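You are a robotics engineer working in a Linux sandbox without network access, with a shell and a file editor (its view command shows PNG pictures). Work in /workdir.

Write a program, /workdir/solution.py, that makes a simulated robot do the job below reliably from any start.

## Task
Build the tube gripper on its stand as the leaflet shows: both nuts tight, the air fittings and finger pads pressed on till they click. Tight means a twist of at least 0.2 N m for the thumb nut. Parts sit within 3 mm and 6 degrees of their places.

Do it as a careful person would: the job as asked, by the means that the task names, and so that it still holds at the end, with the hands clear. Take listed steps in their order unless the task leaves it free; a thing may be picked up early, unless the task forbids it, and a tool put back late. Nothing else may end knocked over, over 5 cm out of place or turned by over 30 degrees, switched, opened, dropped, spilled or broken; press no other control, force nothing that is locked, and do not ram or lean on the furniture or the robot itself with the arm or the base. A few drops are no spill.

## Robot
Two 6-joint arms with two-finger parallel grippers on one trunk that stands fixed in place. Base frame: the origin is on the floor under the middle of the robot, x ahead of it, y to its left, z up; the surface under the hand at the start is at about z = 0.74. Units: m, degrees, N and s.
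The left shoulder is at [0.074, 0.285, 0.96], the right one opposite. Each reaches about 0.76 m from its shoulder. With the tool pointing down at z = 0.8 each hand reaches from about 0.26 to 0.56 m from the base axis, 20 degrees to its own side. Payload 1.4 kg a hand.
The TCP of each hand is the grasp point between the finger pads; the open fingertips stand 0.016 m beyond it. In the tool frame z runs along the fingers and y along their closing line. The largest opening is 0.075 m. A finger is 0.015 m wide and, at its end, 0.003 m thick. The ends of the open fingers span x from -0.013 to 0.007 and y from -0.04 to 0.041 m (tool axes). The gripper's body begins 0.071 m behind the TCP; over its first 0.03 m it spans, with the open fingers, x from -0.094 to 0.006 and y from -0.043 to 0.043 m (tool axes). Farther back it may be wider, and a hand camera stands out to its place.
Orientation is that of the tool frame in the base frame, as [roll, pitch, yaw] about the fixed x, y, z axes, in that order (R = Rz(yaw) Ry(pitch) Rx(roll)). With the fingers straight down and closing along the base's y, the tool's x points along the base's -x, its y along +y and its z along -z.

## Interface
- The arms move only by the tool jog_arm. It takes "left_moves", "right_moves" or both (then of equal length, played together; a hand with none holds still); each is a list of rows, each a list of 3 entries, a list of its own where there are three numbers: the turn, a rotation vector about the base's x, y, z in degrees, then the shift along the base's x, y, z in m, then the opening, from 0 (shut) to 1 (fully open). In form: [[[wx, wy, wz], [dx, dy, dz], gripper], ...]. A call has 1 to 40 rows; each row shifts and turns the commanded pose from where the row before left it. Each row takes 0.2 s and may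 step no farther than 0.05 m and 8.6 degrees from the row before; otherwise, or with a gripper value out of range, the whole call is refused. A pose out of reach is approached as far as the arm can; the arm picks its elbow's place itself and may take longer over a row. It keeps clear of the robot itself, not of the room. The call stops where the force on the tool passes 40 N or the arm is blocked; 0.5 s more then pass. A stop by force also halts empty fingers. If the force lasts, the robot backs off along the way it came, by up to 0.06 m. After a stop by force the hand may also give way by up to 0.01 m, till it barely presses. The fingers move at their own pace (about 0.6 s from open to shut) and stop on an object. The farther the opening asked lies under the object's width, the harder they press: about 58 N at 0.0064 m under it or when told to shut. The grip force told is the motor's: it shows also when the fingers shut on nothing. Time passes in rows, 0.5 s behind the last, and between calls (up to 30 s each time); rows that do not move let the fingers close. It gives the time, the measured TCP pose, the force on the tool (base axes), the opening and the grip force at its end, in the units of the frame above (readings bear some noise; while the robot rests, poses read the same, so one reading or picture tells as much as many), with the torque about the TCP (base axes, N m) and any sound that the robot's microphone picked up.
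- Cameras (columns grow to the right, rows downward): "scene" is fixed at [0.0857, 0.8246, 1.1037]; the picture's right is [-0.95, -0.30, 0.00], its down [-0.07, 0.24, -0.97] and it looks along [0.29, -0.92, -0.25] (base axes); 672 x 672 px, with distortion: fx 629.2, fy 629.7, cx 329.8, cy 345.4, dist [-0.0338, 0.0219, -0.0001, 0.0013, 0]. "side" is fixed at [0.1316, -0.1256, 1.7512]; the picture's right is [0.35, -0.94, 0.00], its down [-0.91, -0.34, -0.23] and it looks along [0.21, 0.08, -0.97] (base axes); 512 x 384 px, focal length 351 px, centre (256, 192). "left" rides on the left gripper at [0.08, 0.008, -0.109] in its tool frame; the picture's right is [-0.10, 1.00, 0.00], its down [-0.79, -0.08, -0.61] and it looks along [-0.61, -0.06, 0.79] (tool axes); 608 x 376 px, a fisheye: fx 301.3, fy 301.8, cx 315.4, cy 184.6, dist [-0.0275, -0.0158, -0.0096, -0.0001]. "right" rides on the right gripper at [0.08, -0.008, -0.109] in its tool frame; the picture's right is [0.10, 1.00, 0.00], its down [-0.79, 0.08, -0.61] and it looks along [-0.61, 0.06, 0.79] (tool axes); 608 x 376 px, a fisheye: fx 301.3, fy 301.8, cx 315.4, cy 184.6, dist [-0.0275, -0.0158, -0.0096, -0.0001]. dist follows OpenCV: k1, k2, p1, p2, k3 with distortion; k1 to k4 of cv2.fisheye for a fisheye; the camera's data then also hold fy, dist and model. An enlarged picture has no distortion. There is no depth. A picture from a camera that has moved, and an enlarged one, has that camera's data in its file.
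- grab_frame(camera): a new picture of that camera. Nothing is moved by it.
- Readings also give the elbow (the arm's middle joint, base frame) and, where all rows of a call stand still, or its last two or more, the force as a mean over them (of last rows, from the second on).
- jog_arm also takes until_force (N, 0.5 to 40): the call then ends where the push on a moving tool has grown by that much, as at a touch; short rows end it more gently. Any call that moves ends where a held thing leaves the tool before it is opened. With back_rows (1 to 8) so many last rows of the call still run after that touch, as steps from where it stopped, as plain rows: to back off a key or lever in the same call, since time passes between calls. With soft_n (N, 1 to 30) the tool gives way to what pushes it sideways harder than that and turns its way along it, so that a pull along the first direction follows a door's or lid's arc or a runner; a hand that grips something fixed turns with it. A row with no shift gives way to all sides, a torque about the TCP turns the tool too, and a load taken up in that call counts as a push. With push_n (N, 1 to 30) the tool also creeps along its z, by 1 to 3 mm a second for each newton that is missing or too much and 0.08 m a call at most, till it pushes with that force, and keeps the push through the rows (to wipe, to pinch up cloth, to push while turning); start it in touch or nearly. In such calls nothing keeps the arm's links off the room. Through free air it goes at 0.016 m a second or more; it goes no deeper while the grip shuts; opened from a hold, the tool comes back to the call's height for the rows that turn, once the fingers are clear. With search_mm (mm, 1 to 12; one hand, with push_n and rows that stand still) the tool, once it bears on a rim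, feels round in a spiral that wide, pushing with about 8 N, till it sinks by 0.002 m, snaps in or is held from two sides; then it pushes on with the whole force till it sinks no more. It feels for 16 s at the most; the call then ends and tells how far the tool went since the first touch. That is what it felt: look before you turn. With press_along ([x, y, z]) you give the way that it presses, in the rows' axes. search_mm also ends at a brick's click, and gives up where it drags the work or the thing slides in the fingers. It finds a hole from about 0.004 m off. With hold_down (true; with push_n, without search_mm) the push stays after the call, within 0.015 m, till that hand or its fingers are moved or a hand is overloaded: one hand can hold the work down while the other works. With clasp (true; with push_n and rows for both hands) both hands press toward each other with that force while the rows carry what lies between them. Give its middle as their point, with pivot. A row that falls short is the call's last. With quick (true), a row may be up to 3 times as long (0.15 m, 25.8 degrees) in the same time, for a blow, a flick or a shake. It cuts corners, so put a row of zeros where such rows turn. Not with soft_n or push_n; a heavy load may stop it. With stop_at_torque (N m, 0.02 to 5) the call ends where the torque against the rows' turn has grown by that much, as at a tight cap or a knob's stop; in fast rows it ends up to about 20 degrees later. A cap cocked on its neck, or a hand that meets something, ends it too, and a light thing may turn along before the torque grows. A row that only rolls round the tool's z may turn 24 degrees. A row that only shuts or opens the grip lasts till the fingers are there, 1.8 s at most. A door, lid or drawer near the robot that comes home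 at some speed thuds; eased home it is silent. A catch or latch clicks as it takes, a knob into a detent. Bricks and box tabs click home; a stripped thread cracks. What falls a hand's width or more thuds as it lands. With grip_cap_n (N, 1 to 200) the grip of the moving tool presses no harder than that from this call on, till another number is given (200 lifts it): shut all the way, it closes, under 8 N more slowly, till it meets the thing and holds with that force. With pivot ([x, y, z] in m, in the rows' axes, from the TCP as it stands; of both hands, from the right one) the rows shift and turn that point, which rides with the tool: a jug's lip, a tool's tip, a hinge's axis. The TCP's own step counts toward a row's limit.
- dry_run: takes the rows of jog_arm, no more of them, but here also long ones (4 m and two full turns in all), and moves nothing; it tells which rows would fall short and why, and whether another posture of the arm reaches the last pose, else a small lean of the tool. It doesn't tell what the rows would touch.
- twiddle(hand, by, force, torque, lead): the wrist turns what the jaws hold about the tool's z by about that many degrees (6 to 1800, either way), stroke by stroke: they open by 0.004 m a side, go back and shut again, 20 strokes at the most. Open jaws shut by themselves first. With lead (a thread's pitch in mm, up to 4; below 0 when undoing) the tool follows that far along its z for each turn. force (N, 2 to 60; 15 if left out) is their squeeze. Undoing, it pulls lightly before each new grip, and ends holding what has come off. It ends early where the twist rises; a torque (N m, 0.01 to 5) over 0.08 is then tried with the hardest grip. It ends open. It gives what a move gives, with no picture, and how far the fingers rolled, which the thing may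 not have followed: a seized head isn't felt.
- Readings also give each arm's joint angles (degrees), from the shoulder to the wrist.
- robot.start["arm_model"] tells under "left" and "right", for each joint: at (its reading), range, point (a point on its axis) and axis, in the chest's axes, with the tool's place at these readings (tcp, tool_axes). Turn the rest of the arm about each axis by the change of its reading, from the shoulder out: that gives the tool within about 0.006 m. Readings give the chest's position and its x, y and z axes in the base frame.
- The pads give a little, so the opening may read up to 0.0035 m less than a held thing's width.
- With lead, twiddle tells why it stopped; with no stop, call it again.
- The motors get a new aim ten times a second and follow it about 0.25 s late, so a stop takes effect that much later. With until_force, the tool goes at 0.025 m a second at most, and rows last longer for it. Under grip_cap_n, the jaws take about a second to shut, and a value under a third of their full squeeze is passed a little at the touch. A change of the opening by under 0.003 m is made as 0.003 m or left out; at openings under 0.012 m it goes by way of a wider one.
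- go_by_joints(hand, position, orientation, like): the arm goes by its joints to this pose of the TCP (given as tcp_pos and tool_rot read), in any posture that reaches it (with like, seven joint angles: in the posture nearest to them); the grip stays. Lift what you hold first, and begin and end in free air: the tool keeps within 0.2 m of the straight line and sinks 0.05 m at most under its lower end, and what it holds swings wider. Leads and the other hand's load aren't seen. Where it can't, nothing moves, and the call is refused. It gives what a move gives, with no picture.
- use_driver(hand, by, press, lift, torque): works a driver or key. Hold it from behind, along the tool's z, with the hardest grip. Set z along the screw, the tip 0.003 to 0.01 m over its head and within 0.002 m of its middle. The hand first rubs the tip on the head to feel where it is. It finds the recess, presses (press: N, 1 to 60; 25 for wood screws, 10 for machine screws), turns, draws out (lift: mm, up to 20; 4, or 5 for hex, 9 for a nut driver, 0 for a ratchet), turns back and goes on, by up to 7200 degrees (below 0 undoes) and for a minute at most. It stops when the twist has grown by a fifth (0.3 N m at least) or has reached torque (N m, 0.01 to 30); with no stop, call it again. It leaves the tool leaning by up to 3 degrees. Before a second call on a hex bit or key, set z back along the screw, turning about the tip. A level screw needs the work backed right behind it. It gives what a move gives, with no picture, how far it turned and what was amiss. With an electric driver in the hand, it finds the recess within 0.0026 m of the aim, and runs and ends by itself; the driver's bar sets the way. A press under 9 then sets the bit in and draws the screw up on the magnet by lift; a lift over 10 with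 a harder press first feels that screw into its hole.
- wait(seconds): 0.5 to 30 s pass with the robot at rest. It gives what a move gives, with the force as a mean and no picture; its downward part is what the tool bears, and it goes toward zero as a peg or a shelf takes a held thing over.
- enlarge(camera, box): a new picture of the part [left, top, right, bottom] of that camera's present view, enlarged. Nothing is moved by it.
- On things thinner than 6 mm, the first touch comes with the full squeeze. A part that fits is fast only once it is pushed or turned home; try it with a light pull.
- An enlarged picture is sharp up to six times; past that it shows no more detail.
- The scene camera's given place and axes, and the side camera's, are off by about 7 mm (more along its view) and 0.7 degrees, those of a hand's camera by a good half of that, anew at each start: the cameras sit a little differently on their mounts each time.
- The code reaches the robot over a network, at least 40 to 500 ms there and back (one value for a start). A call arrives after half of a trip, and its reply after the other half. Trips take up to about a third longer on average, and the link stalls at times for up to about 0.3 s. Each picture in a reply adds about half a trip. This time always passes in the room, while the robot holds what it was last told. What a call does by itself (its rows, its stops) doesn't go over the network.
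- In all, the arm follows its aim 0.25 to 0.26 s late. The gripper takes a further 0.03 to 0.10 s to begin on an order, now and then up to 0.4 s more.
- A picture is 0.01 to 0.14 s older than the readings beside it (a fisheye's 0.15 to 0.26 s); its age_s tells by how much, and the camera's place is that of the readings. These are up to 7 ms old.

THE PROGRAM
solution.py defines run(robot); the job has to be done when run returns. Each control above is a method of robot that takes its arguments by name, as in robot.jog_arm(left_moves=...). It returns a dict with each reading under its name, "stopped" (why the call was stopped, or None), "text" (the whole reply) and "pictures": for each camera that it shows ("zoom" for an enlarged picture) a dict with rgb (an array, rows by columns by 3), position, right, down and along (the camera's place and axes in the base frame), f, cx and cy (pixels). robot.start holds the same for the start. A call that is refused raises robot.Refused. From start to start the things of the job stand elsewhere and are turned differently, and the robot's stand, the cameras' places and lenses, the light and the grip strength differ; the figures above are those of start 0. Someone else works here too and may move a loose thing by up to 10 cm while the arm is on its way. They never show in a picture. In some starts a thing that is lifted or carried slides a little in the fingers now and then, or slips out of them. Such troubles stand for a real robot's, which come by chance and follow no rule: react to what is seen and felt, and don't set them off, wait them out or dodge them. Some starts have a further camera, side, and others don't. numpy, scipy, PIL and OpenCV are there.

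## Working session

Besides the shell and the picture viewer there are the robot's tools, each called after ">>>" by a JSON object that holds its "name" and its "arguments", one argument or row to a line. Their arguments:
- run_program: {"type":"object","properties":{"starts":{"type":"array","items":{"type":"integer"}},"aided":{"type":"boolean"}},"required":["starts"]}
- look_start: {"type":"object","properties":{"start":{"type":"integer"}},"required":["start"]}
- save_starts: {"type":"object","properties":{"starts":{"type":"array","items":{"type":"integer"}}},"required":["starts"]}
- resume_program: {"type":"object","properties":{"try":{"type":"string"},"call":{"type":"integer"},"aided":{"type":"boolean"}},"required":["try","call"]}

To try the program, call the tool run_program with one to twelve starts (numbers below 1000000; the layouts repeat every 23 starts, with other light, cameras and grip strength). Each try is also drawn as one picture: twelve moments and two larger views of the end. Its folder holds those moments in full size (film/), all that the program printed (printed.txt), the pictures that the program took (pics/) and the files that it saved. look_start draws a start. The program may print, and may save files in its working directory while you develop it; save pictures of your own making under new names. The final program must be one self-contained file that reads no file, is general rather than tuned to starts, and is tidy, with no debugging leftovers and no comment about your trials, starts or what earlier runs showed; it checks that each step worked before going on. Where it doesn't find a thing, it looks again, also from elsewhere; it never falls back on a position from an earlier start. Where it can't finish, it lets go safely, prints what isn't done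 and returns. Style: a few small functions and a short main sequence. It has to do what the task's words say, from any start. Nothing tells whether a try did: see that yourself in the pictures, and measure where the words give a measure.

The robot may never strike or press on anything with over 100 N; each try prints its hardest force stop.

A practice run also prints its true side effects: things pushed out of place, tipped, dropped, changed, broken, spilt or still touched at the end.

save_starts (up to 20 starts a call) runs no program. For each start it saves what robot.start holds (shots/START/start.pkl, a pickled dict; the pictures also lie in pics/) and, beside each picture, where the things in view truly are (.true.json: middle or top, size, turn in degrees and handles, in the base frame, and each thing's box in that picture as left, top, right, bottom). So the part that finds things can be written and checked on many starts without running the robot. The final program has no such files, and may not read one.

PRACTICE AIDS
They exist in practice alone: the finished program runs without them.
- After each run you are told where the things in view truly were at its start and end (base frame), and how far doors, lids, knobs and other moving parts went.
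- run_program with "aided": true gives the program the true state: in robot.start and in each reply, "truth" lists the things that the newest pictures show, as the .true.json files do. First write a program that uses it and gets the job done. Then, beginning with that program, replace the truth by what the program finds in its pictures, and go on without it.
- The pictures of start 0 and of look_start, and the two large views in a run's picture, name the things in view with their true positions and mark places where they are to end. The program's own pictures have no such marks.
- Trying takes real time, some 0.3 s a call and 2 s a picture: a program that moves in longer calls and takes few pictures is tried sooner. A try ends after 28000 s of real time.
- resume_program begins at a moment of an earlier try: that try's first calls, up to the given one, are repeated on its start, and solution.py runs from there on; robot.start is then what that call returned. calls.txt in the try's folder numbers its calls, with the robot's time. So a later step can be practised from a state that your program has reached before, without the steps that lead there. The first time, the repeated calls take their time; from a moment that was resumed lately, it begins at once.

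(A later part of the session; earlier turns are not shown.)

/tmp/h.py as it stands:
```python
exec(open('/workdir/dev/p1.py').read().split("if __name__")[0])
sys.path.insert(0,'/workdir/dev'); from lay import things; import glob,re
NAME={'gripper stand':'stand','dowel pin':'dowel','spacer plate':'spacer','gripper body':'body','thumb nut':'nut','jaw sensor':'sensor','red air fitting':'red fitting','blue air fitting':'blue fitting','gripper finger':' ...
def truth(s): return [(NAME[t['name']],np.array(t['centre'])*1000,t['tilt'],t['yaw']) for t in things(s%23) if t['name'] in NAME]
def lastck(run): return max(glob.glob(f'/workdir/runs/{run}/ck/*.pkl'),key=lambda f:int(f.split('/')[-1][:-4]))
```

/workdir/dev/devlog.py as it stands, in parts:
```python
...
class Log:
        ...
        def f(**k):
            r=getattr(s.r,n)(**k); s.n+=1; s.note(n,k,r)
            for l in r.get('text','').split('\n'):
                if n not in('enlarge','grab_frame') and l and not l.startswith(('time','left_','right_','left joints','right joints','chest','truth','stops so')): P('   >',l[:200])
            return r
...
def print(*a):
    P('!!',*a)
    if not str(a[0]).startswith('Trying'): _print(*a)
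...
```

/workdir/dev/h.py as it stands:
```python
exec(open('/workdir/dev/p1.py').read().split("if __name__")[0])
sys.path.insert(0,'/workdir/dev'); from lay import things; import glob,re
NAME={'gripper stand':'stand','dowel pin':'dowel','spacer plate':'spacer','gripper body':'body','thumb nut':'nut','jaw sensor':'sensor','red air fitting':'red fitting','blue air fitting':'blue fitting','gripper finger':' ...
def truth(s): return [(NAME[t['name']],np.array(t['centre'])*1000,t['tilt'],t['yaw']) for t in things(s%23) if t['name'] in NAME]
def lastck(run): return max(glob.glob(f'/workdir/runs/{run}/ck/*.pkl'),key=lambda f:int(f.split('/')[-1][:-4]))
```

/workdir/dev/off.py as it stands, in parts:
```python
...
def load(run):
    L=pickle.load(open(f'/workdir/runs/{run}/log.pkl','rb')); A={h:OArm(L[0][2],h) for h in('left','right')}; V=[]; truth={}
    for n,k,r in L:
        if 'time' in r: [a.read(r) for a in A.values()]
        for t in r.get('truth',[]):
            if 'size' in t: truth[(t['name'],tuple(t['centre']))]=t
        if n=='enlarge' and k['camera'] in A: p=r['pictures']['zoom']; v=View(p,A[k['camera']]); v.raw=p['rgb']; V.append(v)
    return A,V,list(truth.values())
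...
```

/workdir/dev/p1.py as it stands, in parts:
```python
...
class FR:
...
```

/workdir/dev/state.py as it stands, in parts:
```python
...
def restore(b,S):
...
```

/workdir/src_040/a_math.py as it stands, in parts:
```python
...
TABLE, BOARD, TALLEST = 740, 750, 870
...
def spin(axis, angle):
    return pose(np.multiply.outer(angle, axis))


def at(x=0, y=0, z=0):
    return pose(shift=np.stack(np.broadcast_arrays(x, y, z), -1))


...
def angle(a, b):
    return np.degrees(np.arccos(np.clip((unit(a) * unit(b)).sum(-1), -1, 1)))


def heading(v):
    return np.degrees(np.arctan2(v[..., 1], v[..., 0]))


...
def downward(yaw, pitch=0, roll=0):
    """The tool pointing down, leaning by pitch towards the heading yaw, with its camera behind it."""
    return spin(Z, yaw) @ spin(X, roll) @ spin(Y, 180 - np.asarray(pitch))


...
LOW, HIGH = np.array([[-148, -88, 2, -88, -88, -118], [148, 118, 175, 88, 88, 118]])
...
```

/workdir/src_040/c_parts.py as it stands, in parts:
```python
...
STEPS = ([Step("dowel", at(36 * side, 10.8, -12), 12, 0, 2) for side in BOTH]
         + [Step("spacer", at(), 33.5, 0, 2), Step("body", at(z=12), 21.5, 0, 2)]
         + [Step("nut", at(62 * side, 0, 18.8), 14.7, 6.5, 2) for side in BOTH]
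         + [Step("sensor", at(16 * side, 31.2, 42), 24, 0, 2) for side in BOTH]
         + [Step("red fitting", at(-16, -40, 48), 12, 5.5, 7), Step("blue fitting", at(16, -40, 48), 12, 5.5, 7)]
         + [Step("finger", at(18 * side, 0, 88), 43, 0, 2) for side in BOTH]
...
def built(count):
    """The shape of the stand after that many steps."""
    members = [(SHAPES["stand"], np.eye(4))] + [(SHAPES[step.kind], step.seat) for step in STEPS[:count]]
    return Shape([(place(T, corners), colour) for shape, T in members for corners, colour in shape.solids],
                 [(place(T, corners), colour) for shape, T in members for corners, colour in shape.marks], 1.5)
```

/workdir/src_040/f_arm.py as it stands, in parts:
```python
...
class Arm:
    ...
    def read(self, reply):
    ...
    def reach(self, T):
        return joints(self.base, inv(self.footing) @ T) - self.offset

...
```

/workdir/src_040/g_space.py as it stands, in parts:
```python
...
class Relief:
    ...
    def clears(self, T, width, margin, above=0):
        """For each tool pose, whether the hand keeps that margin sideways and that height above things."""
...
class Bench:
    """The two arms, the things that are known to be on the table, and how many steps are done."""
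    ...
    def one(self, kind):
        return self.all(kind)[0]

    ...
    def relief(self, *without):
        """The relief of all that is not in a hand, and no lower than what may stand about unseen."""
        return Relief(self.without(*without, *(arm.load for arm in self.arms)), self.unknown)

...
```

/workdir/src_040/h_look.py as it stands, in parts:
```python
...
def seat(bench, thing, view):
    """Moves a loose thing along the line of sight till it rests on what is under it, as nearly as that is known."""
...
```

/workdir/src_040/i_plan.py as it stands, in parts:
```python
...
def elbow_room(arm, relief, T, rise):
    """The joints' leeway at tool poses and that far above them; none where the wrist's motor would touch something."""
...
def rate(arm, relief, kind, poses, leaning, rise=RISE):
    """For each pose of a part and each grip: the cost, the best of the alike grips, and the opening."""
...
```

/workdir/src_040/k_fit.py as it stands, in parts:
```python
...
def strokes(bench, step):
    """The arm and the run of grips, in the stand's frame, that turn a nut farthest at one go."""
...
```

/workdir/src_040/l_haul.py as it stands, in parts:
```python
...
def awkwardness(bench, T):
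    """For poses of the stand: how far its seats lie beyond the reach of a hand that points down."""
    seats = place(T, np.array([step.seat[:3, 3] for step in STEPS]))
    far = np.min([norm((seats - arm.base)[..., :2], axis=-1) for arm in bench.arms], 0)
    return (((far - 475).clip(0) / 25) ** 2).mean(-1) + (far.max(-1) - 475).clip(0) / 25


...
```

```bash
cd /workdir; grep -n "def leeway" -B1 -A8 src/*.py; grep -n "leeway" src/*.py | cut -c1-170; grep -n "^LOW\|^HIGH" src/*.py; cat src/j_hand.py
```

```text
src/a_math.py-129-
src/a_math.py:130:def leeway(q):
src/a_math.py-131-    """Degrees to the nearest joint limit, or to where the elbow is too straight to be steady."""
src/a_math.py-132-    return np.nan_to_num(np.minimum(np.minimum(q - LOW, HIGH - q).min(-1), 0.6 * (q[..., 2] - 33)), nan=-99)
src/a_math.py-133-
src/a_math.py-134-
src/a_math.py:130:def leeway(q):
src/g_space.py:66:    ways = [[lift for lift in lifts if not lift.any() or leeway(q + lift) >= min(-5, leeway(q))
src/h_look.py:15:        fine = np.flatnonzero((leeway(q) > 5) & (T[:, 1, 3] * arm.sign > -160))
src/i_plan.py:44:    """The joints' leeway at tool poses and that far above them; none where the wrist's motor would touch something."""
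src/i_plan.py:46:    room = leeway(q)
src/i_plan.py:49:    room[i] = np.minimum(room[i], leeway(arm.reach(lifted(T[i], rise)))) * (motor[:, 2] - relief.height(motor, 38) > 40)
src/j_hand.py:43:    for T in poses[leeway(arm.reach(poses)) > 0]:
src/j_hand.py:80:    poses = poses[:max(1, np.cumprod(leeway(arm.reach(poses)) > [-9] + [0] * 25).sum())]
src/j_hand.py:109:    if thing.T[:3, 2] @ expected[:3, 2] < 0 or leeway(arm.reach(lifted(T, np.array([0, RISE])))).min() < -3:
src/k_fit.py:128:            if leeway(q[i] + give) > -6:
src/l_haul.py:52:        if leeway(q).min() > 3 and relief.clears(T[:1], 22, 4)[0]:
src/l_haul.py:54:            if leeway(q[:2] + give).min() > -3:
src/a_math.py:102:LOW, HIGH = np.array([[-148, -88, 2, -88, -88, -118], [148, 118, 175, 88, 88, 118]])
# ---------------------------------------------------------------- picking and placing

def fit_stand(bench, view, reach=9):
    """Corrects the pose of the stand, with all that is on it, from a view."""
    stand, fits = bench.one("stand"), []
    for reach, turn in ((reach, 1), (14, 1.5), (30, 4)):
        fits.append(match(view, stand, bench.without(stand), reach, spread([0.5, 0.5, turn], [1 + reach / 3, 1 + reach / 3, 2.5])))
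        if fits[-1].support > 0.62:
            break
    if not plausible("stand", max(fits, key=by_merit)):
        bench.astray = True
        raise Trouble("the stand is not where it was")
    stand.T = max(fits, key=by_merit).T


def refind_stand(bench):
    stand = bench.one("stand")
    view, T = look(bench, stand.middle(), 170, 330), stand.T
    guesses = [copy.copy(stand) for _ in range(5)]
    for guess, turn in zip(guesses, range(-24, 25, 12)):
        guess.T = T @ spin(Z, turn)
    fit = max((match(view, guess, (), 35, spread(3, 20)) for guess in guesses), key=by_merit)
    stand.T = fit.T if plausible("stand", fit, 0.1) else T
    if stand.T is T:
        spot_stand([view, *sweep(bench)], stand)
    bench.astray = False


def observe(bench, arm, thing):
    """Corrects a loose thing's pose from where the arm is. Tells whether it was seen."""
    view = arm.shoot(thing.middle(), 0.85 * thing.shape.radius + 14)
    fit = match(view, thing, bench.without(thing), 8, spread(3, 4))
    if plausible(thing.kind, fit):
        thing.T = ends(thing.kind, fit.T)[right_way_round(view, thing.kind, fit.T, bench.without(thing)) < 0]
        seat(bench, thing, view)
    return plausible(thing.kind, fit)


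def show_load(bench, arm, least):
    """A view of the load, from at least that much higher, where nothing stands between it and the camera."""
    solids, corners = planes_of(bench.without(arm.load)), arm.load.shape.corners
    poses = lifted(arm.tool(arm.goal), np.arange(least, 70, 12))
    for T in poses[leeway(arm.reach(poses)) > 0]:
        if not hidden(solids, place(T @ arm.hold, corners), (T @ arm.mount)[:3, 3], 2).any():
            if norm(T - arm.tool(arm.goal)) > 1:
                arm.glide(T)
            break
    view = arm.shoot(arm.load.middle(), arm.load.shape.radius + 8)
    if not arm.holds():
        raise Trouble(f"the {arm.load.kind} slipped out")
    return view


def feel_hold(bench, arm):
    """Corrects how the load sits between the fingers: a little, or more if two views show it slid or turned."""
    thing, others, view = arm.load, bench.without(arm.load), show_load(bench, arm, 0)
    about_tool = gap(arm.hold, about(10 * Z, nudge(np.eye(6) / 1e3)) @ arm.hold) * 1e3
    cov = about_tool.T @ spread([0.7, 1.2, 0.7], [1.5, 0.5, 1.5]) @ about_tool
    fit = match(view, thing, others, 6, cov / (12 if arm.clarity else 1))
    for turns, lead in (([0], 0.05), (range(-30, 31, 10), 0.12)):
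        if fit.support < 0.93 * (arm.clarity or 0.8) - lead + 0.05:
            poses = view.tool @ about(10 * Z, spin(Y, np.array(turns))) @ arm.hold
            other = max((match(view, Thing(thing.kind, T), others, 12, 10 * cov) for T in poses), key=by_merit)
            fit = other if other.support > fit.support + lead and plausible(thing.kind, other) else fit
    sight, shift = unit(thing.middle() - view.eye), thing.middle(fit.T) - thing.middle()
    end_on = 0.75 * ramp(abs(sight @ thing.T[:3, 2]), 0.85, 0.94)  # then the picture tells little of the distance
    hold = inv(view.tool) @ at(*-end_on * sight * (sight @ shift)) @ fit.T
    seen = fit.support > max(0.3, 0.75 * arm.clarity) and fit.colour > 0.35
    if plausible(thing.kind, fit) and norm(np.cross(sight, shift)) > 2:
        holds, view = np.array([arm.hold, inv(view.tool) @ fit.T]), show_load(bench, arm, 12)
        old, new = (refine(view, thing.shape, T, T, cov / 12, (), (5, 3, 2)) for T in view.tool @ holds)
        seen = new.merit > old.merit or norm(thing.middle(new.T) - thing.middle(old.T)) < 1
    if seen:
        arm.hold, thing.T, arm.clarity = hold, view.tool @ hold, arm.clarity or fit.support


def above(bench, arm, T, least, *widths):
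    """The pose at least that far above a tool pose from which hand and load can move off, or the highest in reach."""
    poses = lifted(T, np.arange(0, 130, 5))
    poses = poses[:max(1, np.cumprod(leeway(arm.reach(poses)) > [-9] + [0] * 25).sum())]
    fine = free(arm, bench.relief(), poses, 12, *widths) & (poses[:, 2, 3] > T[2, 3] + least - 1)
    return poses[fine.argmax() if fine.any() else -1]


def approach(bench, arm, T, least, *opening):
    """Takes the arm to above a tool pose."""
    bench.travel(arm, arm.reach(above(bench, arm, T, least, *opening)), *opening)


def rise(bench, arm, least=25):
    """Goes up till the hand can move off and, if it is empty, shut."""
    arm.glide(above(bench, arm, arm.tool(arm.goal), least, arm.width, arm.width if arm.load else 0))


def pick(bench, thing, move):
    """Takes a thing up, if it is seen to be where the move expects it. Tells whether it was."""
    arm, expected, grip = move.arm, thing.T, move.skew @ move.grip
    approach(bench, arm, thing.T @ grip, RISE, move.opening)
    if not observe(bench, arm, thing):
        if not inspect(bench, thing, [arm]):
            bench.things.remove(thing)
            bench.phantoms.append(thing)
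            raise Trouble(f"the {thing.kind} is not where it was")
        if norm(thing.middle() - thing.middle(expected)) > 8 or not alike(thing.shape, thing.T, expected):
            return False
        thing.T = at(*thing.middle() - thing.middle(expected)) @ expected
        approach(bench, arm, thing.T @ grip, RISE, move.opening)
    T = thing.T @ grip
    if thing.T[:3, 2] @ expected[:3, 2] < 0 or leeway(arm.reach(lifted(T, np.array([0, RISE])))).min() < -3:
        return False
    arm.settle(lifted(T, min(30, (arm.tool(arm.goal) - T)[2, 3] - 5)), 1.5)
    arm.settle(T, 1.2, 3, 6)
    if (arm.tool(arm.q) - T)[2, 3] > 5.2:
        raise Trouble(f"the fingers do not get down beside the {thing.kind}")
    arm.drive(0)
    if arm.width > move.width + 2:
        arm.drive(0)
    if abs(arm.width + 1 - move.width) > 3:
        release(bench, arm, move.opening)
        raise Trouble(f"the fingers missed the {thing.kind}")
    arm.load, arm.hold, arm.clarity = thing, inv(arm.under_load()) @ thing.T @ move.skew, 0
    arm.hold[1, 3], arm.source = inv(move.grip)[1, 3], move._replace(T=thing.T @ move.skew, release=move.opening)
    rise(bench, arm, RISE)
    feel_hold(bench, arm)
    return True


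def release(bench, arm, opening):
    """Lets go where the tool is, and rises."""
    arm.load = None
    arm.relax()
    arm.drive(arm.q, arm.q, opening)
    rise(bench, arm)


def put_down(bench, move):
    arm, thing = move.arm, move.arm.load
    approach(bench, arm, move.T @ inv(arm.hold), 25)
    feel_hold(bench, arm)
    T = move.T @ inv(arm.hold)
    arm.settle(at(z=8) @ T, 2)
    arm.glide(T, 4, -1.5 * Z)
    arm.drive(arm.command(arm.reach(at(z=(arm.tool(arm.q) - T)[2, 3]) @ T)))
    release(bench, arm, move.release)
    up = max((side * axis for side in BOTH for axis in thing.T[:3, :3].T), key=Z.dot)
    if thing.kind == "pad" and angle(up, Z) > 8:
        thing.T = at(z=-2.3) @ about(thing.middle(), inv(facing(up))) @ thing.T


def fetch(bench, thing, goals, height, leaning=27):
    """Gets a thing into a grip that suits one of the goals, putting it down on the way if need be."""
    bench.sought = thing
    for _ in range(6):
        move = plan(bench, thing, goals, height, leaning)
        if pick(bench, thing, move):
            if move.final:
                return move
            put_down(bench, move)
    raise Trouble(f"the {thing.kind} does not come into a suitable grip")


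def hardship(bench, thing, poses, obstacles):
    """For each pose of a thing, what the best grip on it would cost with these further obstacles about."""
    relief = Relief(bench.without(thing) + obstacles)
    return np.min([rate(arm, relief, thing.kind, poses, 50)[0].min(1) for arm in bench.arms], 0)


def set_aside(bench, thing, obstacles):
    """Puts a thing down where it is easy to get at, clear of all others and of these further obstacles."""
    places = resting_places(bench, Relief(bench.without(thing) + obstacles), thing)
    if not len(places):
        raise Trouble(f"there is no room for the {thing.kind}")
    costs = hardship(bench, thing, places, obstacles)
    put_down(bench, fetch(bench, thing, places[costs <= costs.min() + 5], RISE, 50))


def make_room(bench, thing):
    """Moves away the loose parts that lie close beside a thing."""
    for other in bench.parts():
        if other is not thing and outside(other.planes(), place(thing.T, thing.shape.corners)).min() < 18:
            set_aside(bench, other, [])


def put_back(bench, arm):
    """Puts the load down where it was taken or, if that was not on the flat, at a place that suits its grip."""
    arm.glide(arm.tool(arm.q))
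    rise(bench, arm, 0)
    move, relief = arm.source, bench.relief()
    if relief.height(arm.load.middle(move.T)) > BOARD + 1:
        places = resting_places(bench, relief, arm.load)
        T = places @ inv(arm.hold)
        fine = (elbow_room(arm, relief, T, RISE) > 6) & relief.clears(T, move.release, 2)
        move = move._replace(T=places[fine][T[fine, 2, 2].argmin()]) if fine.any() else move
    put_down(bench, move)


def recover(bench, trouble=None):
    """After a trouble: puts back what a hand holds, gets the hands clear, and forgets a part that gave trouble."""
    doubtful = bench.sought if trouble else None
    if trouble:
        print(f"Trying again: {trouble}")
        bench.failures += 1
    for arm in bench.arms:
        arm.mishaps.append(arm.tool(arm.q))
        if arm.holds():
            with contextlib.suppress(Trouble):
                put_back(bench, arm)
                doubtful = None
        if arm.load or not free(arm, bench.relief(), arm.tool(arm.q)[None], 11)[0]:
            with contextlib.suppress(Trouble):
                release(bench, arm, arm.width + 8 if arm.opening < arm.width - 3 else arm.opening)
    if doubtful in bench.things:
        bench.things.remove(doubtful)
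        bench.phantoms += [doubtful] * (doubtful.kind in ("dowel", "finger"))
        bench.unknown = TALLEST if doubtful.kind == "body" else bench.unknown
```

```bash
cd /workdir; sed -n 70,103p src/c_parts.py | cut -c1-170; cat > /tmp/reach.py <<'E'
exec(open('/workdir/dev/h.py').read())
b=Bench(FR()); restore(b,pickle.load(open(sorted(glob.glob('/workdir/runs/040_start57/ck/*.pkl'),key=lambda f:int(f.split('/')[-1][:-4]))[1],'rb')))
b.things=[t for t in b.things if t.kind in('stand','board','leaflet')]; b.unknown=TABLE; b.failures=0
for a in b.arms: a.offset[:]=0; a.footing=np.eye(4); a.mishaps=[]
st=b.one('stand'); rng=np.random.default_rng(int(sys.argv[1])); n=0; t0=time.time()
while time.time()-t0<200:
    T=at(rng.uniform(420,530),rng.uniform(-20,300),782)@spin(Z,rng.uniform(-180,180)); aw=awkwardness(b,T)
    if not .2<aw<2.5: continue
    st.T=T; out=[]
    for i,step in enumerate(STEPS):
        st.shape=built(i); rel=b.relief()
        if step.kind in('spacer',): continue
        c=min(rate(a,rel,step.kind,(T@step.seat@at(z=-4*(step.kind=='pad')))[None],27,step.entry+20)[0].min() for a in b.arms)
        s='%s%.0f'%(step.kind[0],c)
        if step.kind=='nut':
            st.shape=built(i+1)
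            try: g=strokes(b,step)[1]; s+='[%d/%.0f]'%(3*len(g)-3,angle(g[0][:3,2],-Z))
            except Trouble: s+='[NONE]'
        out.append(s)
    print('%.2f'%aw,T[:2,3].round(),'%.0f'%heading(T[:3,0]),' '.join(out),flush=True)
E
python /tmp/reach.py 1 > /tmp/r1 & python /tmp/reach.py 2 > /tmp/r2; wait; sort -n /tmp/r1 /tmp/r2 | awk 'NR%2==0' | head -70
```

```text
    "finger": Shape([(slab(16, 19.9, 0, 34), BLACK)],
                    [(rect(6.4, 10.4, 34), BLACK), (rect(6.4, 10.4, 0)[::-1], BLACK)], 0.8),
    "pad": pad(),
    "board": Shape([(slab(600, 320, -10, 0), ANY), (slab(165, 24, 0, 12.5, 202.5, 100), GREY),
                    (slab(80, 24, 0, 15, 157.5, 35), GREY)] + [(slab(8, 60, 0, 10, x, -55), GREY) for x in (-250, -160)],
                   [(ring(size, 12.5, x, 100), BLACK) for x, size in ((135, 9), (180, 7), (225, 9), (270, 7))], 4),
    "parcel": Shape([(slab(120, 112, -10, 65, 0, 4), ANY), (slab(95, 95, 65, 66, 0, -31), ANY)], step=3),
    "leaflet": Shape([(np.vstack([rect(480, 200, -10, 80, 365), rect(480, 20, 290, 80, 455)]), ANY)], step=50),
    "robot": Shape([(slab(250, 980, 800, 900, 40), ANY)]
                   + [(rod(130, 900, 1020, 60, 300 * side, 8), ANY) for side in BOTH], step=50),
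}

# The leaflet's steps: the part, its seat on the stand, the height above it at which it meets its hole or post, the
# height to which it slides under a light push, and that push.
Step = collections.namedtuple("Step", "kind seat entry proud push")
STEPS = ([Step("dowel", at(36 * side, 10.8, -12), 12, 0, 2) for side in BOTH]
         + [Step("spacer", at(), 33.5, 0, 2), Step("body", at(z=12), 21.5, 0, 2)]
         + [Step("nut", at(62 * side, 0, 18.8), 14.7, 6.5, 2) for side in BOTH]
         + [Step("sensor", at(16 * side, 31.2, 42), 24, 0, 2) for side in BOTH]
         + [Step("red fitting", at(-16, -40, 48), 12, 5.5, 7), Step("blue fitting", at(16, -40, 48), 12, 5.5, 7)]
         + [Step("finger", at(18 * side, 0, 88), 43, 0, 2) for side in BOTH]
         + [Step("pad", at(18 * side, 0, 122), 9, 1.5, 7) for side in BOTH])
CLICKING = ("red fitting", "blue fitting", "pad")
END_FOR_END = ("dowel", "spacer", "finger")


@functools.cache
def built(count):
    """The shape of the stand after that many steps."""
    members = [(SHAPES["stand"], np.eye(4))] + [(SHAPES[step.kind], step.seat) for step in STEPS[:count]]
    return Shape([(place(T, corners), colour) for shape, T in members for corners, colour in shape.solids],
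                 [(place(T, corners), colour) for shape, T in members for corners, colour in shape.marks], 1.5)


0.25 [458.  98.] -92 d2 d2 b1 n0[24/0] n0[54/0] s5 s7 r0 b0 f1 f2 p1 p2
0.26 [442.  93.] 16 d2 d2 b1 n0[30/20] n2[18/20] s6 s6 r1 b2 f1 f1 p1 p1
0.26 [473. 191.] 16 d2 d2 b1 n0[21/10] n3[NONE] s5 s4 r0 b1 f1 f1 p1 p1
0.27 [431. 100.] -16 d2 d2 b1 n0[12/20] n4[15/60] s3 s3 r0 b2 f1 f1 p1 p1
0.27 [480. 173.] 50 d2 d2 b1 n0[24/10] n0[21/0] s6 s6 r1 b3 f0 f2 p1 p1
0.29 [421.  85.] 155 d2 d2 b1 n4[15/10] n2[15/20] s4 s3 r0 b2 f1 f1 p1 p1
0.29 [474. 197.] 14 d2 d2 b1 n0[15/0] n4[NONE] s4 s4 r0 b2 f1 f1 p1 p1
0.30 [429.  62.] 43 d2 d2 b1 n0[30/0] n0[24/0] s6 s6 r1 b3 f1 f1 p1 p1
0.33 [476. 233.] 179 d2 d2 b1 n4[NONE] n2[24/50] s4 s3 r0 b1 f1 f1 p1 p1
0.34 [497. 295.] -136 d2 d2 b1 n1[15/10] n0[39/10] s6 s6 r0 b2 f1 f1 p1 p1
0.36 [485. 282.] 18 d2 d2 b0 n0[12/10] n4[18/10] s3 s3 r0 b1 f1 f1 p1 p1
0.37 [451. 135.] 173 d2 d2 b0 n4[NONE] n1[27/40] s5 s4 r0 b2 f1 f1 p1 p1
0.37 [486. 273.] 151 d3 d2 b1 n3[12/10] n0[42/20] s3 s3 r0 b0 f1 f1 p1 p1
0.39 [462. 123.] 110 d2 d2 b1 n2[36/10] n0[39/0] s6 s6 r1 b0 f1 f1 p2 p1
0.40 [472. 185.] -42 d2 d2 b1 n0[33/20] n3[30/10] s4 s6 r0 b0 f1 f1 p1 p1
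0.41 [488. 187.] 66 d2 d2 b1 n0[63/0] n0[51/10] s6 s6 r1 b3 f1 f2 p1 p1
0.42 [432.  45.] -78 d2 d2 b1 n0[45/20] n0[42/10] s5 s7 r0 b0 f1 f2 p1 p2
0.45 [453.  97.] 43 d2 d2 b1 n0[24/10] n0[45/10] s6 s6 r1 b3 f1 f2 p1 p2
0.48 [422.  33.] -68 d2 d2 b1 n1[24/10] n0[21/10] s6 s7 r0 b1 f1 f2 p1 p2
0.50 [422. -19.] -118 d3 d2 b1 n0[24/60] n1[30/20] s8 s6 r0 b1 f1 f1 p2 p1
0.51 [468. 171.] -0 d2 d2 b0 n1[18/20] n4[27/10] s3 s3 r0 b2 f1 f1 p1 p1
0.53 [444. 113.] -13 d2 d2 b1 n1[30/40] n4[12/60] s3 s3 r0 b1 f1 f1 p1 p1
0.54 [462. 141.] -174 d2 d2 b1 n3[NONE] n0[27/40] s6 s5 r0 b2 f1 f1 p1 p1
0.57 [503. 245.] 117 d2 d2 b1 n2[21/10] n0[51/0] s6 s6 r2 b1 f2 f1 p2 p1
0.60 [424.  40.] 63 d2 d2 b1 n0[33/20] n0[45/10] s3 s5 r1 b2 f1 f2 p1 p1
0.61 [498. 211.] 110 d2 d2 b1 n1[36/10] n0[69/10] s6 s6 r2 b1 f2 f1 p2 p1
0.63 [477. 170.] 130 d2 d2 b1 n4[15/10] n0[18/10] s5 s5 r1 b0 f1 f1 p1 p1
0.64 [472. 169.] 140 d2 d2 b1 n3[30/60] n0[48/20] s3 s3 r0 b0 f1 f1 p1 p1
0.66 [448.  76.] 35 d2 d2 b1 n0[36/10] n1[27/10] s6 s6 r1 b3 f1 f2 p1 p1
0.70 [434.  51.] 22 d2 d2 b1 n0[15/0] n1[15/10] s6 s6 r1 b4 f1 f2 p1 p2
0.72 [442.  64.] 90 d2 d2 b1 n1[24/0] n0[42/10] s6 s6 r2 b1 f2 f1 p2 p1
0.75 [493. 276.] -164 d2 d2 b0 n4[NONE] n0[21/20] s6 s4 r0 b2 f1 f1 p1 p1
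0.76 [489. 242.] 156 d2 d2 b1 n3[NONE] n1[42/20] s3 s3 r0 b0 f1 f1 p1 p1
0.77 [443.  62.] 95 d2 d2 b1 n0[42/10] n0[51/10] s6 s6 r2 b1 f2 f1 p2 p1
0.78 [424.  23.] 110 d2 d2 b2 n0[39/0] n0[30/10] s5 s5 r2 b1 f2 f1 p2 p1
0.80 [477. 106.] -124 d2 d2 b1 n0[51/10] n0[36/10] s7 s7 r0 b1 f2 f2 p2 p2
0.82 [518. 286.] -119 d2 d2 b1 n1[33/0] n0[27/10] s7 s6 r0 b2 f2 f1 p2 p1
0.83 [508. 240.] 49 d2 d2 b1 n0[51/10] n2[18/0] s5 s6 r1 b4 f1 f2 p1 p2
0.86 [503. 208.] 97 d2 d2 b1 n1[27/10] n0[60/0] s6 s6 r2 b2 f1 f1 p1 p1
0.88 [434.  39.] 101 d2 d2 b1 n0[21/0] n0[36/10] s6 s5 r2 b1 f2 f1 p3 p1
0.90 [423.  -4.] 57 d2 d2 b1 n0[24/0] n0[36/10] s3 s4 r1 b4 f1 f2 p1 p3
0.91 [475. 116.] 27 d2 d2 b1 n0[18/0] n2[15/40] s6 s6 r1 b3 f1 f2 p1 p2
0.92 [521. 254.] -100 d2 d2 b1 n0[48/10] n0[21/0] s7 s7 r1 b1 f2 f3 p2 p2
0.94 [444.  92.] -42 d2 d2 b1 n2[51/50] n5[12/50] s4 s5 r0 b1 f1 f1 p1 p1
0.98 [481. 182.] -5 d2 d2 b1 n1[21/20] n5[NONE] s3 s4 r0 b2 f1 f1 p1 p1
1.00 [461.  85.] 78 d2 d2 b1 n0[27/0] n0[30/0] s5 s6 r2 b2 f2 f2 p2 p2
1.02 [435.  61.] -2 d2 d2 b1 n0[21/20] n5[NONE] s5 s4 r0 b2 f1 f1 p1 p2
1.02 [515. 273.] 47 d2 d2 b1 n0[27/0] n2[15/20] s5 s6 r1 b3 f1 f2 p1 p3
1.04 [455.  72.] 69 d2 d2 b1 n0[30/0] n0[48/0] s5 s5 r2 b2 f2 f2 p2 p2
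1.05 [442.  51.] 110 d2 d2 b1 n1[33/10] n0[48/10] s6 s6 r1 b0 f2 f1 p3 p1
1.05 [522. 281.] -65 d2 d2 b1 n0[60/10] n1[21/10] s6 s8 r0 b0 f1 f2 p1 p3
1.10 [454. 107.] 159 d2 d2 b2 n5[15/60] n1[12/20] s5 s4 r0 b2 f1 f1 p1 p1
1.13 [477. 131.] -59 d2 d2 b1 n0[15/30] n3[45/10] s6 s7 r0 b1 f1 f2 p1 p2
1.15 [508. 177.] -78 d2 d2 b1 n0[60/10] n1[27/0] s6 s8 r0 b0 f1 f3 p2 p3
1.18 [430.  47.] 177 d2 d2 b1 n4[NONE] n0[30/60] s6 s6 r0 b2 f2 f1 p2 p1
1.20 [510. 212.] 49 d2 d2 b1 n0[51/0] n2[24/20] s5 s6 r2 b4 f1 f2 p1 p3
1.25 [473. 131.] 134 d2 d2 b1 n5[12/10] n0[21/20] s3 s3 r0 b0 f1 f1 p1 p1
1.27 [439.  38.] 37 d2 d2 b1 n0[30/20] n1[33/10] s5 s6 r1 b5 f2 f3 p1 p3
1.29 [437.  68.] -29 d2 d2 b2 n1[39/60] n3[21/60] s3 s5 r0 b1 f1 f1 p1 p2
1.31 [441.  -2.] -81 d2 d2 b2 n0[36/10] n0[27/10] s8 s7 r0 b1 f2 f2 p3 p2
1.32 [524. 237.] -77 d2 d3 b2 n0[24/10] n0[21/0] s6 s8 r1 b0 f2 f3 p2 p3
1.33 [480. 151.] 177 d2 d2 b1 n5[NONE] n1[24/60] s7 s5 r0 b2 f1 f1 p2 p1
1.33 [522. 260.] -131 d3 d2 b2 n1[21/10] n0[27/10] s8 s7 r0 b2 f2 f2 p3 p1
1.39 [442.  58.] -2 d2 d2 b1 n0[12/10] n5[NONE] s5 s4 r0 b3 f1 f2 p1 p2
1.39 [505. 148.] -126 d3 d2 b2 n0[24/10] n0[42/10] s8 s7 r1 b1 f2 f2 p2 p2
1.39 [505. 194.] -55 d2 d2 b1 n0[51/20] n3[27/10] s6 s8 r0 b1 f1 f2 p1 p3
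1.42 [503. 164.] 42 d2 d2 b1 n0[27/0] n2[15/10] s6 s6 r2 b5 f2 f2 p1 p3
1.43 [523. 269.] 77 d2 d2 b1 n0[33/0] n0[33/0] s5 s6 r2 b5 f2 f3 p2 p3
1.45 [505. 143.] -97 d2 d2 b2 n0[51/10] n1[45/10] s8 s9 r1 b1 f2 f4 p2 p3
1.46 [466.  75.] 54 d2 d2 b1 n0[39/0] n0[27/10] s6 s6 r3 b4 f2 f2 p2 p2
```

```bash
cd /workdir; sort -n /tmp/r1 /tmp/r2 | grep -c inf; sort -n /tmp/r1 /tmp/r2 | grep inf | head; cat > /tmp/reach2.py <<'E'
exec(open('/workdir/dev/h.py').read())
b=Bench(FR()); restore(b,pickle.load(open(sorted(glob.glob('/workdir/runs/040_start57/ck/*.pkl'),key=lambda f:int(f.split('/')[-1][:-4]))[1],'rb')))
b.things=[t for t in b.things if t.kind in('stand','board','leaflet')]; b.unknown=TABLE; b.failures=0
for a in b.arms: a.offset[:]=0; a.footing=np.eye(4); a.mishaps=[]
st=b.one('stand')
def st2(step,lim,rise,opening=35,margin=4,leans=range(-60,61,10)):
    global leeway
    leeway=lambda q:np.nan_to_num(np.minimum(np.minimum(q - LOW, HIGH - q).min(-1), 0.6 * (q[..., 2] - lim)), nan=-99)
    relief=b.relief(); options=[]
    for arm, lean in itertools.product(b.arms, leans):
        grips = step.seat @ at(z=13.5) @ downward(-np.arange(0, 720, 3), lean) @ at(z=-8)
        fine = elbow_room(arm, relief, st.T @ grips, rise) > 3
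        fine[fine] = relief.clears(st.T @ grips[fine], opening, margin, 1)
        runs = [list(run) for usable, run in itertools.groupby(range(len(grips)), fine.__getitem__) if usable]
        options += [(len(run) / (1 + (lean / 35) ** 2), 3*len(run)-3,lean,arm.reach(st.T@grips[run])[:,2].min().round()) for run in runs if len(run) > 2]
    return '%d/%d/q%d'%max(options)[1:] if options else '--'
for x,y,yaw in ((473,191,16),(476,233,179),(451,135,173),(462,141,-174),(489,242,156),(481,182,-5),(435,61,-2),(430,47,177),(480,151,177),(442,58,-2),(470,91,-169),(502,188,170),(482,264,-178),(467,75,59),(464,115,-37)):
    st.T=at(x,y,782)@spin(Z,yaw); i=4 if abs(yaw)>90 else 5; st.shape=built(i+1); step=STEPS[i]
    print(x,y,yaw,'%.1f'%awkwardness(b,st.T),[st2(step,*a) for a in((33,25),(33,10),(28,25),(23,25),(18,25),(33,25,33,2),(33,25,35,4,range(-80,81,5)))],flush=True)
E
python /tmp/reach2.py
```

```text
11
1.63 [525. 228.] -133 d3 d2 b2 n1[27/20] n0[21/10] sinf s7 r0 b2 f2 f2 p3 p2
1.72 [471.  56.] -120 d2 d2 b2 n1[30/10] n1[42/0] sinf s15 r0 b0 f2 f3 p3 p3
1.77 [508. 162.] -147 d3 d2 b2 n2[24/20] n0[48/10] sinf s7 r0 b2 f2 f2 p3 p2
1.85 [496. 130.] -68 d2 d3 b2 n0[54/20] n3[24/60] s7 sinf r0 b0 f1 f2 p2 p3
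1.98 [445.   1.] -119 d3 d2 b1 n0[24/0] n1[33/10] sinf s8 r1 b0 f2 f2 p3 p2
1.98 [480.  73.] -142 d3 d2 b2 n1[27/10] n0[30/10] sinf s6 r0 b2 f2 f1 p2 p2
2.06 [526. 221.] -58 d2 d3 b2 n0[24/10] n3[27/60] s7 sinf r0 b1 f2 f2 p2 p3
2.10 [522. 179.] -138 d3 d2 b2 n1[24/20] n0[21/50] sinf s8 r0 b2 f2 f2 p3 p3
2.15 [504. 110.] -109 d2 d3 b2 n0[45/0] n0[33/10] sinf s15 r1 b0 f2 f3 p3 p3
2.26 [530. 218.] -62 d2 d3 b2 n0[42/10] n3[18/20] s8 sinf r0 b1 f2 f3 p2 p3
473 191 16 0.3 ['9/10/q61', '9/10/q61', '9/10/q61', '9/10/q61', '9/10/q61', '57/10/q61', '12/5/q47']
476 233 179 0.3 ['9/10/q60', '9/10/q60', '9/10/q60', '9/0/q38', '9/0/q38', '60/10/q60', '12/5/q46']
451 135 173 0.4 ['--', '--', '--', '--', '--', '60/10/q59', '--']
462 141 -174 0.5 ['12/-20/q46', '15/-20/q41', '15/-20/q41', '12/-10/q37', '12/-10/q37', '60/10/q57', '12/-20/q46']
489 242 156 0.7 ['12/10/q54', '12/10/q54', '12/10/q54', '12/10/q54', '12/10/q54', '60/10/q54', '12/10/q54']
481 182 -5 1.0 ['--', '--', '--', '--', '--', '60/10/q50', '--']
435 61 -2 1.0 ['30/10/q50', '30/10/q50', '30/10/q50', '30/10/q50', '30/10/q50', '60/10/q50', '30/10/q50']
430 47 177 1.2 ['6/10/q47', '6/10/q47', '6/10/q47', '6/10/q47', '6/10/q47', '60/10/q47', '6/10/q47']
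480 151 177 1.3 ['6/10/q45', '6/10/q45', '6/10/q45', '6/10/q45', '6/10/q45', '60/10/q45', '6/10/q45']
442 58 -2 1.4 ['9/10/q44', '9/10/q44', '9/10/q44', '9/10/q44', '9/10/q44', '63/10/q44', '9/10/q44']
470 91 -169 1.6 ['12/-20/q45', '27/10/q41', '27/10/q41', '27/10/q41', '27/10/q41', '15/-20/q45', '12/-20/q45']
502 188 170 2.0 ['--', '--', '--', '--', '--', '--', '--']
482 264 -178 0.4 ['9/10/q58', '9/10/q58', '9/10/q58', '9/10/q58', '9/10/q58', '63/10/q58', '12/5/q44']
467 75 59 1.4 ['36/0/q62', '36/0/q62', '36/0/q62', '36/0/q62', '36/0/q62', '84/0/q44', '36/0/q62']
464 115 -37 1.3 ['15/10/q45', '15/10/q45', '15/10/q45', '15/10/q45', '15/10/q45', '66/10/q45', '15/10/q45']
```

```bash
cd /workdir; sed -i 's/def st2(step,lim,rise,opening=35,margin=4,leans=range(-60,61,10)):/def st2(step,lim,rise,opening=35,margin=4,h=13.5,leans=range(-60,61,10)):/; s/at(z=13.5)/at(z=h)/; s/((33,25),(33,10),(28,25),(23,25),(18,25),(33,25,33,2),(33,25,35,4,range(-80,81,5)))/((33,25),(33,25,33,4),(33,25,35,2),(33,25,35,4,15.5),(33,25,33,4,15.5),(33,25,33,3,15.5),(25,25,33,2,15.5))/' /tmp/reach2.py; python /tmp/reach2.py; sed -n 1,120p src/g_space.py
```

```text
473 191 16 0.3 ['9/10/q61', '--', '57/10/q61', '15/0/q47', '--', '57/10/q60', '57/10/q60']
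476 233 179 0.3 ['9/10/q60', '--', '60/10/q60', '9/10/q60', '--', '60/10/q60', '60/10/q60']
451 135 173 0.4 ['--', '--', '57/10/q59', '--', '--', '60/10/q59', '60/10/q59']
462 141 -174 0.5 ['12/-20/q46', '--', '57/10/q57', '12/-20/q46', '--', '60/10/q56', '60/10/q56']
489 242 156 0.7 ['12/10/q54', '--', '60/10/q54', '12/10/q54', '--', '60/10/q54', '60/10/q54']
481 182 -5 1.0 ['--', '--', '60/10/q50', '--', '--', '60/10/q50', '60/10/q50']
435 61 -2 1.0 ['30/10/q50', '--', '60/10/q50', '30/10/q49', '--', '60/10/q49', '60/10/q49']
430 47 177 1.2 ['6/10/q47', '--', '60/10/q47', '6/10/q47', '--', '60/10/q47', '60/10/q47']
480 151 177 1.3 ['6/10/q45', '--', '60/10/q45', '6/10/q45', '--', '60/10/q45', '60/10/q45']
442 58 -2 1.4 ['9/10/q44', '--', '63/10/q44', '--', '--', '6/-30/q42', '63/10/q44']
470 91 -169 1.6 ['12/-20/q45', '--', '15/-20/q45', '12/-20/q45', '--', '15/-20/q45', '57/10/q40']
502 188 170 2.0 ['--', '--', '--', '--', '--', '--', '--']
482 264 -178 0.4 ['9/10/q58', '--', '63/10/q58', '12/10/q58', '--', '63/10/q58', '63/10/q58']
467 75 59 1.4 ['36/0/q62', '9/-30/q80', '84/0/q44', '39/0/q61', '9/-30/q80', '81/0/q44', '93/0/q40']
464 115 -37 1.3 ['15/10/q45', '--', '63/10/q45', '15/10/q45', '--', '66/10/q45', '66/10/q45']
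# ---------------------------------------------------------------- free space

def cells(points):
    """The rows and columns of the 2 mm grid that covers the table."""
    return (points[..., 0] * 0.5 + 50.5).astype(int).clip(0, 549), (points[..., 1] * 0.5 + 400.5).astype(int).clip(0, 799)


@functools.cache
def hand_points(width):
    """Points on the hand: closely spaced ones near the fingertips, and coarser ones on the rest."""
    solids = hand(width).solids
    shapes = Shape(solids[:4], step=3.5), Shape(solids[4:], step=9)
    return [np.float32(np.vstack([shape.corners, shape.edges[:, :3], shape.faces[:, :3]])) for shape in shapes]


class Relief:
    """The height of whatever is topmost, all over the table."""

    def __init__(self, things, least=TABLE):
        self.maps = {0: np.full((550, 800), least, np.float32)}
        for thing in things:
            for (corners, _), planes in zip(thing.shape.solids, thing.planes()):
                rows, columns = cells(place(thing.T, corners))
                window = np.s_[rows.min():rows.max() + 1, columns.min():columns.max() + 1]
                ground = 2.0 * np.moveaxis(np.mgrid[window], 0, -1) - [100, 800]
                slope = planes[:, 2] + 1e-9
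                levels = -(ground @ planes[:, :2].T + planes[:, 3]) / slope
                top, bottom = levels[..., slope > 0].min(-1), levels[..., slope < 0].max(-1)
                self.maps[0][window] = np.maximum(self.maps[0][window], np.where(top > bottom, top, 0))

    def height(self, points, margin=0):
        """The greatest height within the margin of each point; the least one for a margin below zero."""
        if margin not in self.maps:
            disc = cv2.getStructuringElement(cv2.MORPH_ELLIPSE, (abs(margin) | 1,) * 2)
            self.maps[margin] = (cv2.dilate if margin > 0 else cv2.erode)(self.maps[0], disc)
        return self.maps[margin][cells(points)]

    def headroom(self, T, points, margin=0):
        """For each pose, how far the points could sink."""
        parts = (place(np.float32(T[i:i + 100]), np.float32(points)) for i in range(0, len(T), 100))
        return np.concatenate([[]] + [(part[..., 2] - self.height(part, margin)).min(1) for part in parts])

    def clears(self, T, width, margin, above=0):
        """For each tool pose, whether the hand keeps that margin sideways and that height above things."""
        tips, rest = hand_points(round(width))
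        free = np.ones(len(T), bool)
        for points, more in ((tips[:32], 0), (rest[::8], 4), (tips, 0), (rest, 4)):
            free[free] = self.headroom(T[free], points, margin + more) > above + more
        return free


def free(arm, relief, T, margin, *widths):
    """For each tool pose, whether the load and the hand, at any opening between the widths, keep the margin."""
    least, most = (end(widths or [arm.width]) for end in (min, max))
    fine = np.all([relief.clears(T, width, margin, margin) for width in (*np.arange(least, most - 4, 14), most)], 0)
    return fine & (relief.headroom(T @ arm.hold, arm.load.shape.edges[::3, :3], margin) > margin) if arm.load else fine


def route(arm, relief, goal, width):
    """Joint poses that lead to the goal, with the arm raised at the shoulder or the elbow as far as need be."""
    def clear(start, end, margin):
        poses = arm.tool(np.linspace(start, end, 3 + int(abs(end - start).max() / 3)))
        return free(arm, relief, poses, margin, width) * 1

    lifts = np.array([[0, 5, 11, 0, 19, 30, 0], [0, 0, 0, 14, 0, 0, 32]]).T @ -np.eye(6)[1:3]
    ways = [[lift for lift in lifts if not lift.any() or leeway(q + lift) >= min(-5, leeway(q))
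             and np.diff(clear(q, q + lift, 0)).min() >= 0] for q in (arm.goal, goal)]
    for margin, (first, last) in itertools.product((16, 8, 2), sorted(itertools.product(*ways), key=norm)):
        if clear(arm.goal + first, goal + last, margin).all():
            return [q + lift for q, lift in ((arm.goal, first), (goal, last)) if lift.any()] + [goal]
    raise Trouble(f"the {arm.side} arm has no free way")


class Bench:
    """The two arms, the things that are known to be on the table, and how many steps are done."""

    def __init__(self, robot):
        self.arms = [Arm(robot, side) for side in ("left", "right")]
        self.things, self.done, self.failures = [Thing("robot", np.eye(4))], 0, 0
        self.astray, self.touched = False, False
        self.unknown, self.sought, self.phantoms, self.dice = TALLEST, None, [], np.random.default_rng(0)

    def all(self, kind):
        return [thing for thing in self.things if thing.kind == kind]

    def one(self, kind):
        return self.all(kind)[0]

    def parts(self):
        return [thing for thing in self.things if thing.kind in HOLDS]

    def without(self, *things):
        return [thing for thing in self.things if thing not in things]

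    def relief(self, *without):
        """The relief of all that is not in a hand, and no lower than what may stand about unseen."""
        return Relief(self.without(*without, *(arm.load for arm in self.arms)), self.unknown)

    def lacks(self, kind):
        return len(self.all(kind)) < sum(step.kind == kind for step in STEPS[self.done:])

    def travel(self, arm, goal, opening=None):
        """Takes an arm to a joint pose in free air, with the other one out of its way."""
        for other in self.arms:
            if other is not arm and abs(other.goal - other.rest).max() > 5:
                self.swing(other, other.rest)
        self.swing(arm, goal, opening)

    def swing(self, arm, goal, opening=None):
        if np.isnan(goal).any():
            raise Trouble(f"a pose is beyond the {arm.side} arm's reach")
        if arm.adrift:
            arm.anchor()
        relief, change = self.relief(), [] if opening in (None, arm.opening) else [opening]
        early = bool(change and free(arm, relief, arm.tool(arm.q)[None], 4, arm.width, opening)[0])
        stops, arm.bias = route(arm, relief, goal, opening if early else arm.width), np.zeros(6)
        arm.drive(*change * early, *map(arm.command, stops), *change * (not early), pace=30 if arm.load else 45)
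        arm.goal = goal
```

```bash
cd /workdir; sed -i 's/st.shape=built(i+1)/st.shape=built(i)/; s/((33,25),(33,25,33,4).*)))\],flush/((33,25),(33,15),(29,25),(25,25),(21,25),(17,25))],flush/' /tmp/reach2.py; grep -n "print" /tmp/reach2.py | cut -c1-200; python - <<'E'
import re
s=open('/tmp/reach2.py').read()
s=re.sub(r"for a in\(\(33,25\).*\],flush", "for a in((33,25),(33,15),(29,25),(25,25),(21,25),(17,25))],flush", s)
open('/tmp/reach2.py','w').write(s)
E
python /tmp/reach2.py
```

```text
19:    print(x,y,yaw,'%.1f'%awkwardness(b,st.T),[st2(step,*a) for a in((33,25),(33,25,33,4),(33,25,35,2),(33,25,35,4,15.5),(33,25,33,4,15.5),(33,25,33,3,15.5),(25,25,33,2,15.5))],flush=True)
473 191 16 0.3 ['48/10/q61', '48/10/q61', '48/10/q61', '48/10/q61', '48/10/q61', '48/10/q61']
476 233 179 0.3 ['51/10/q60', '51/10/q60', '51/10/q60', '51/10/q60', '51/10/q60', '51/10/q60']
451 135 173 0.4 ['48/10/q59', '48/10/q59', '48/10/q59', '48/10/q59', '48/10/q59', '48/10/q59']
462 141 -174 0.5 ['48/10/q57', '48/10/q57', '48/10/q57', '48/10/q57', '48/10/q57', '48/10/q57']
489 242 156 0.7 ['42/10/q54', '42/10/q54', '42/10/q54', '42/10/q54', '42/10/q54', '42/10/q54']
481 182 -5 1.0 ['54/10/q50', '54/10/q50', '54/10/q50', '54/10/q50', '54/10/q50', '54/10/q50']
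435 61 -2 1.0 ['51/10/q50', '51/10/q50', '51/10/q50', '51/10/q50', '51/10/q50', '51/10/q50']
430 47 177 1.2 ['51/10/q47', '51/10/q47', '51/10/q47', '51/10/q47', '51/10/q47', '51/10/q47']
480 151 177 1.3 ['51/10/q45', '51/10/q45', '51/10/q45', '51/10/q45', '51/10/q45', '51/10/q45']
442 58 -2 1.4 ['54/10/q44', '54/10/q44', '54/10/q44', '54/10/q44', '54/10/q44', '54/10/q44']
470 91 -169 1.6 ['12/-20/q45', '12/-20/q45', '48/10/q41', '48/10/q41', '48/10/q41', '48/10/q41']
502 188 170 2.0 ['--', '--', '--', '--', '--', '--']
482 264 -178 0.4 ['54/10/q58', '54/10/q58', '54/10/q58', '54/10/q58', '54/10/q58', '54/10/q58']
467 75 59 1.4 ['81/0/q44', '87/0/q42', '90/0/q41', '90/0/q41', '90/0/q41', '90/0/q41']
464 115 -37 1.3 ['48/10/q45', '48/10/q45', '48/10/q45', '48/10/q45', '48/10/q45', '48/10/q45']
```

```bash
cd /workdir; grep -n "class Trouble" -A8 src/a_math.py; grep -n "leeway" dev/*.py | cut -c1-120; sed -n 1,30p src/h_look.py; cat dev/state.py | head -40
```

```text
20:class Trouble(Exception):
21-    """A step that did not work out."""
22-
23-
24-class Stopped(Trouble):
25-    """A move that the robot ended early."""
26-
27-
28-# ---------------------------------------------------------------- poses
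dev/m4.py:5:        ok=(leeway(arm.reach(T))>3)&(leeway(arm.reach(at(z=25)@T))>2)&rel.clears(T,34,4)
dev/m8.py:5:        if leeway(q).min()>8 and rel.clears(Ts[:1],22,4).all():
dev/m8.py:7:            if leeway(q[:2]+s).min()>0: opts.append((norm((arm.tool(q[:2]+s)-Ts[:2])[:,:3,3],axis=1).max()+2
dev/s5.py:12:        ok=(leeway(arm.reach(T))>3)&(leeway(arm.reach(at(z=8)@T))>2)&rel.clears(T,34,4)
dev/s7.py:9:        ok=(leeway(arm.reach(T))>3)&(leeway(arm.reach(at(z=25)@T))>2)
dev/x1.py:30:            if leeway(q)>5 and T[0,3]<560 and r>150 and T[0,3]>190 and T[1,3]*s.sign>-120 and (best is None
dev/x2.py:30:            if leeway(q)>5 and T[0,3]<560 and r>150 and T[0,3]>190 and T[1,3]*s.sign>-120 and (best is None
dev/x3.py:30:            if leeway(q)>5 and T[0,3]<560 and r>150 and T[0,3]>190 and T[1,3]*s.sign>-120 and (best is None
# ---------------------------------------------------------------- looking round

def look(bench, point, radius, distance, azimuth=0, slant=20, arms=None):
    """A view of a point past shut fingers, from as near that azimuth and slant as an arm gets."""
    azimuths, slants, factors = np.reshape(np.meshgrid(range(-100, 101, 10), range(3, 76, 8), (0.85, 1, 1.2, 1.5, 1.9)), (3, -1))
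    relief, options = bench.relief(), []
    others = [planes for planes in planes_of(bench.things) if outside([planes], point) > 3]
    for arm in arms or [arm for arm in bench.arms if not arm.load]:
        T = downward(heading(point - arm.base) + azimuths, slants - 19)
        eyes = point - (distance * factors)[:, None] * (T[:, :3, :3] @ unit(np.array([-0.33, 0, 0.94])))
        T[:, :3, 3] = eyes - T[:, :3, :3] @ arm.mount[:3, 3]
        q = arm.reach(T)
        cost = (0.5 * abs(azimuths - azimuth) + abs(slants - slant) + 60 * abs(factors - 1)
                + 0.08 * abs(q - arm.goal).sum(1) + 60 * hidden(others, eyes, point))
        fine = np.flatnonzero((leeway(q) > 5) & (T[:, 1, 3] * arm.sign > -160))
        fine = fine[np.argsort(cost[fine])[:400]]
        options += [(cost[i], arm, q[i]) for i in fine[relief.clears(T[fine], 0, 16, 20)]]
    if not options:
        raise Trouble("no camera gets a view")
    _, arm, q = min(options, key=by_first)
    bench.travel(arm, q, 0)
    return arm.shoot(point, radius)


def fit_mount(bench, arm):
    """Finds how the camera sits on the hand from where it sees the fingertips."""
    for yaw in (20, -30, 70):
        bench.travel(arm, arm.reach(at(340, 400 * arm.sign, 985) @ downward(yaw * arm.sign)), 75)
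        arm.drive(75)
        view = arm.shoot(arm.tool(arm.q)[:3, 3], 62)

def state(b):
    def arm(a):
        d={k:v for k,v in a.__dict__.items() if k not in('robot','load','source')}
        d['load']=(a.load.kind,a.load.T,b.things.index(a.load) if a.load in b.things else -1) if a.load else None
        d['source']=tuple(a.source)[1:] if a.source else None; return d
    return dict(arms=[arm(a) for a in b.arms],things=[dict(kind=t.kind,T=t.T) for t in b.things],done=b.done,failures=b.failures,unknown=b.unknown,
                phantoms=[(t.kind,t.T) for t in b.phantoms])
def restore(b,S):
    b.things=[Thing(d['kind'],d['T']) for d in S['things'] if d['kind']!='neighbours']
    b.done,b.failures,b.unknown=S.get('done',0),S.get('failures',0),S.get('unknown',TABLE); b.phantoms=[Thing(*p) for p in S.get('phantoms',[])]
    if b.done: b.one('stand').shape=built(b.done)
    for a,d in zip(b.arms,S['arms']):
        a.__dict__.update(d); l=d['load']; a.source=Move(a,*d['source']) if d.get('source') else None
        a.load=None if l is None else b.things[l] if isinstance(l,int) else b.things[l[2]] if l[2]>=0 else Thing(*l[:2])
    return b
```

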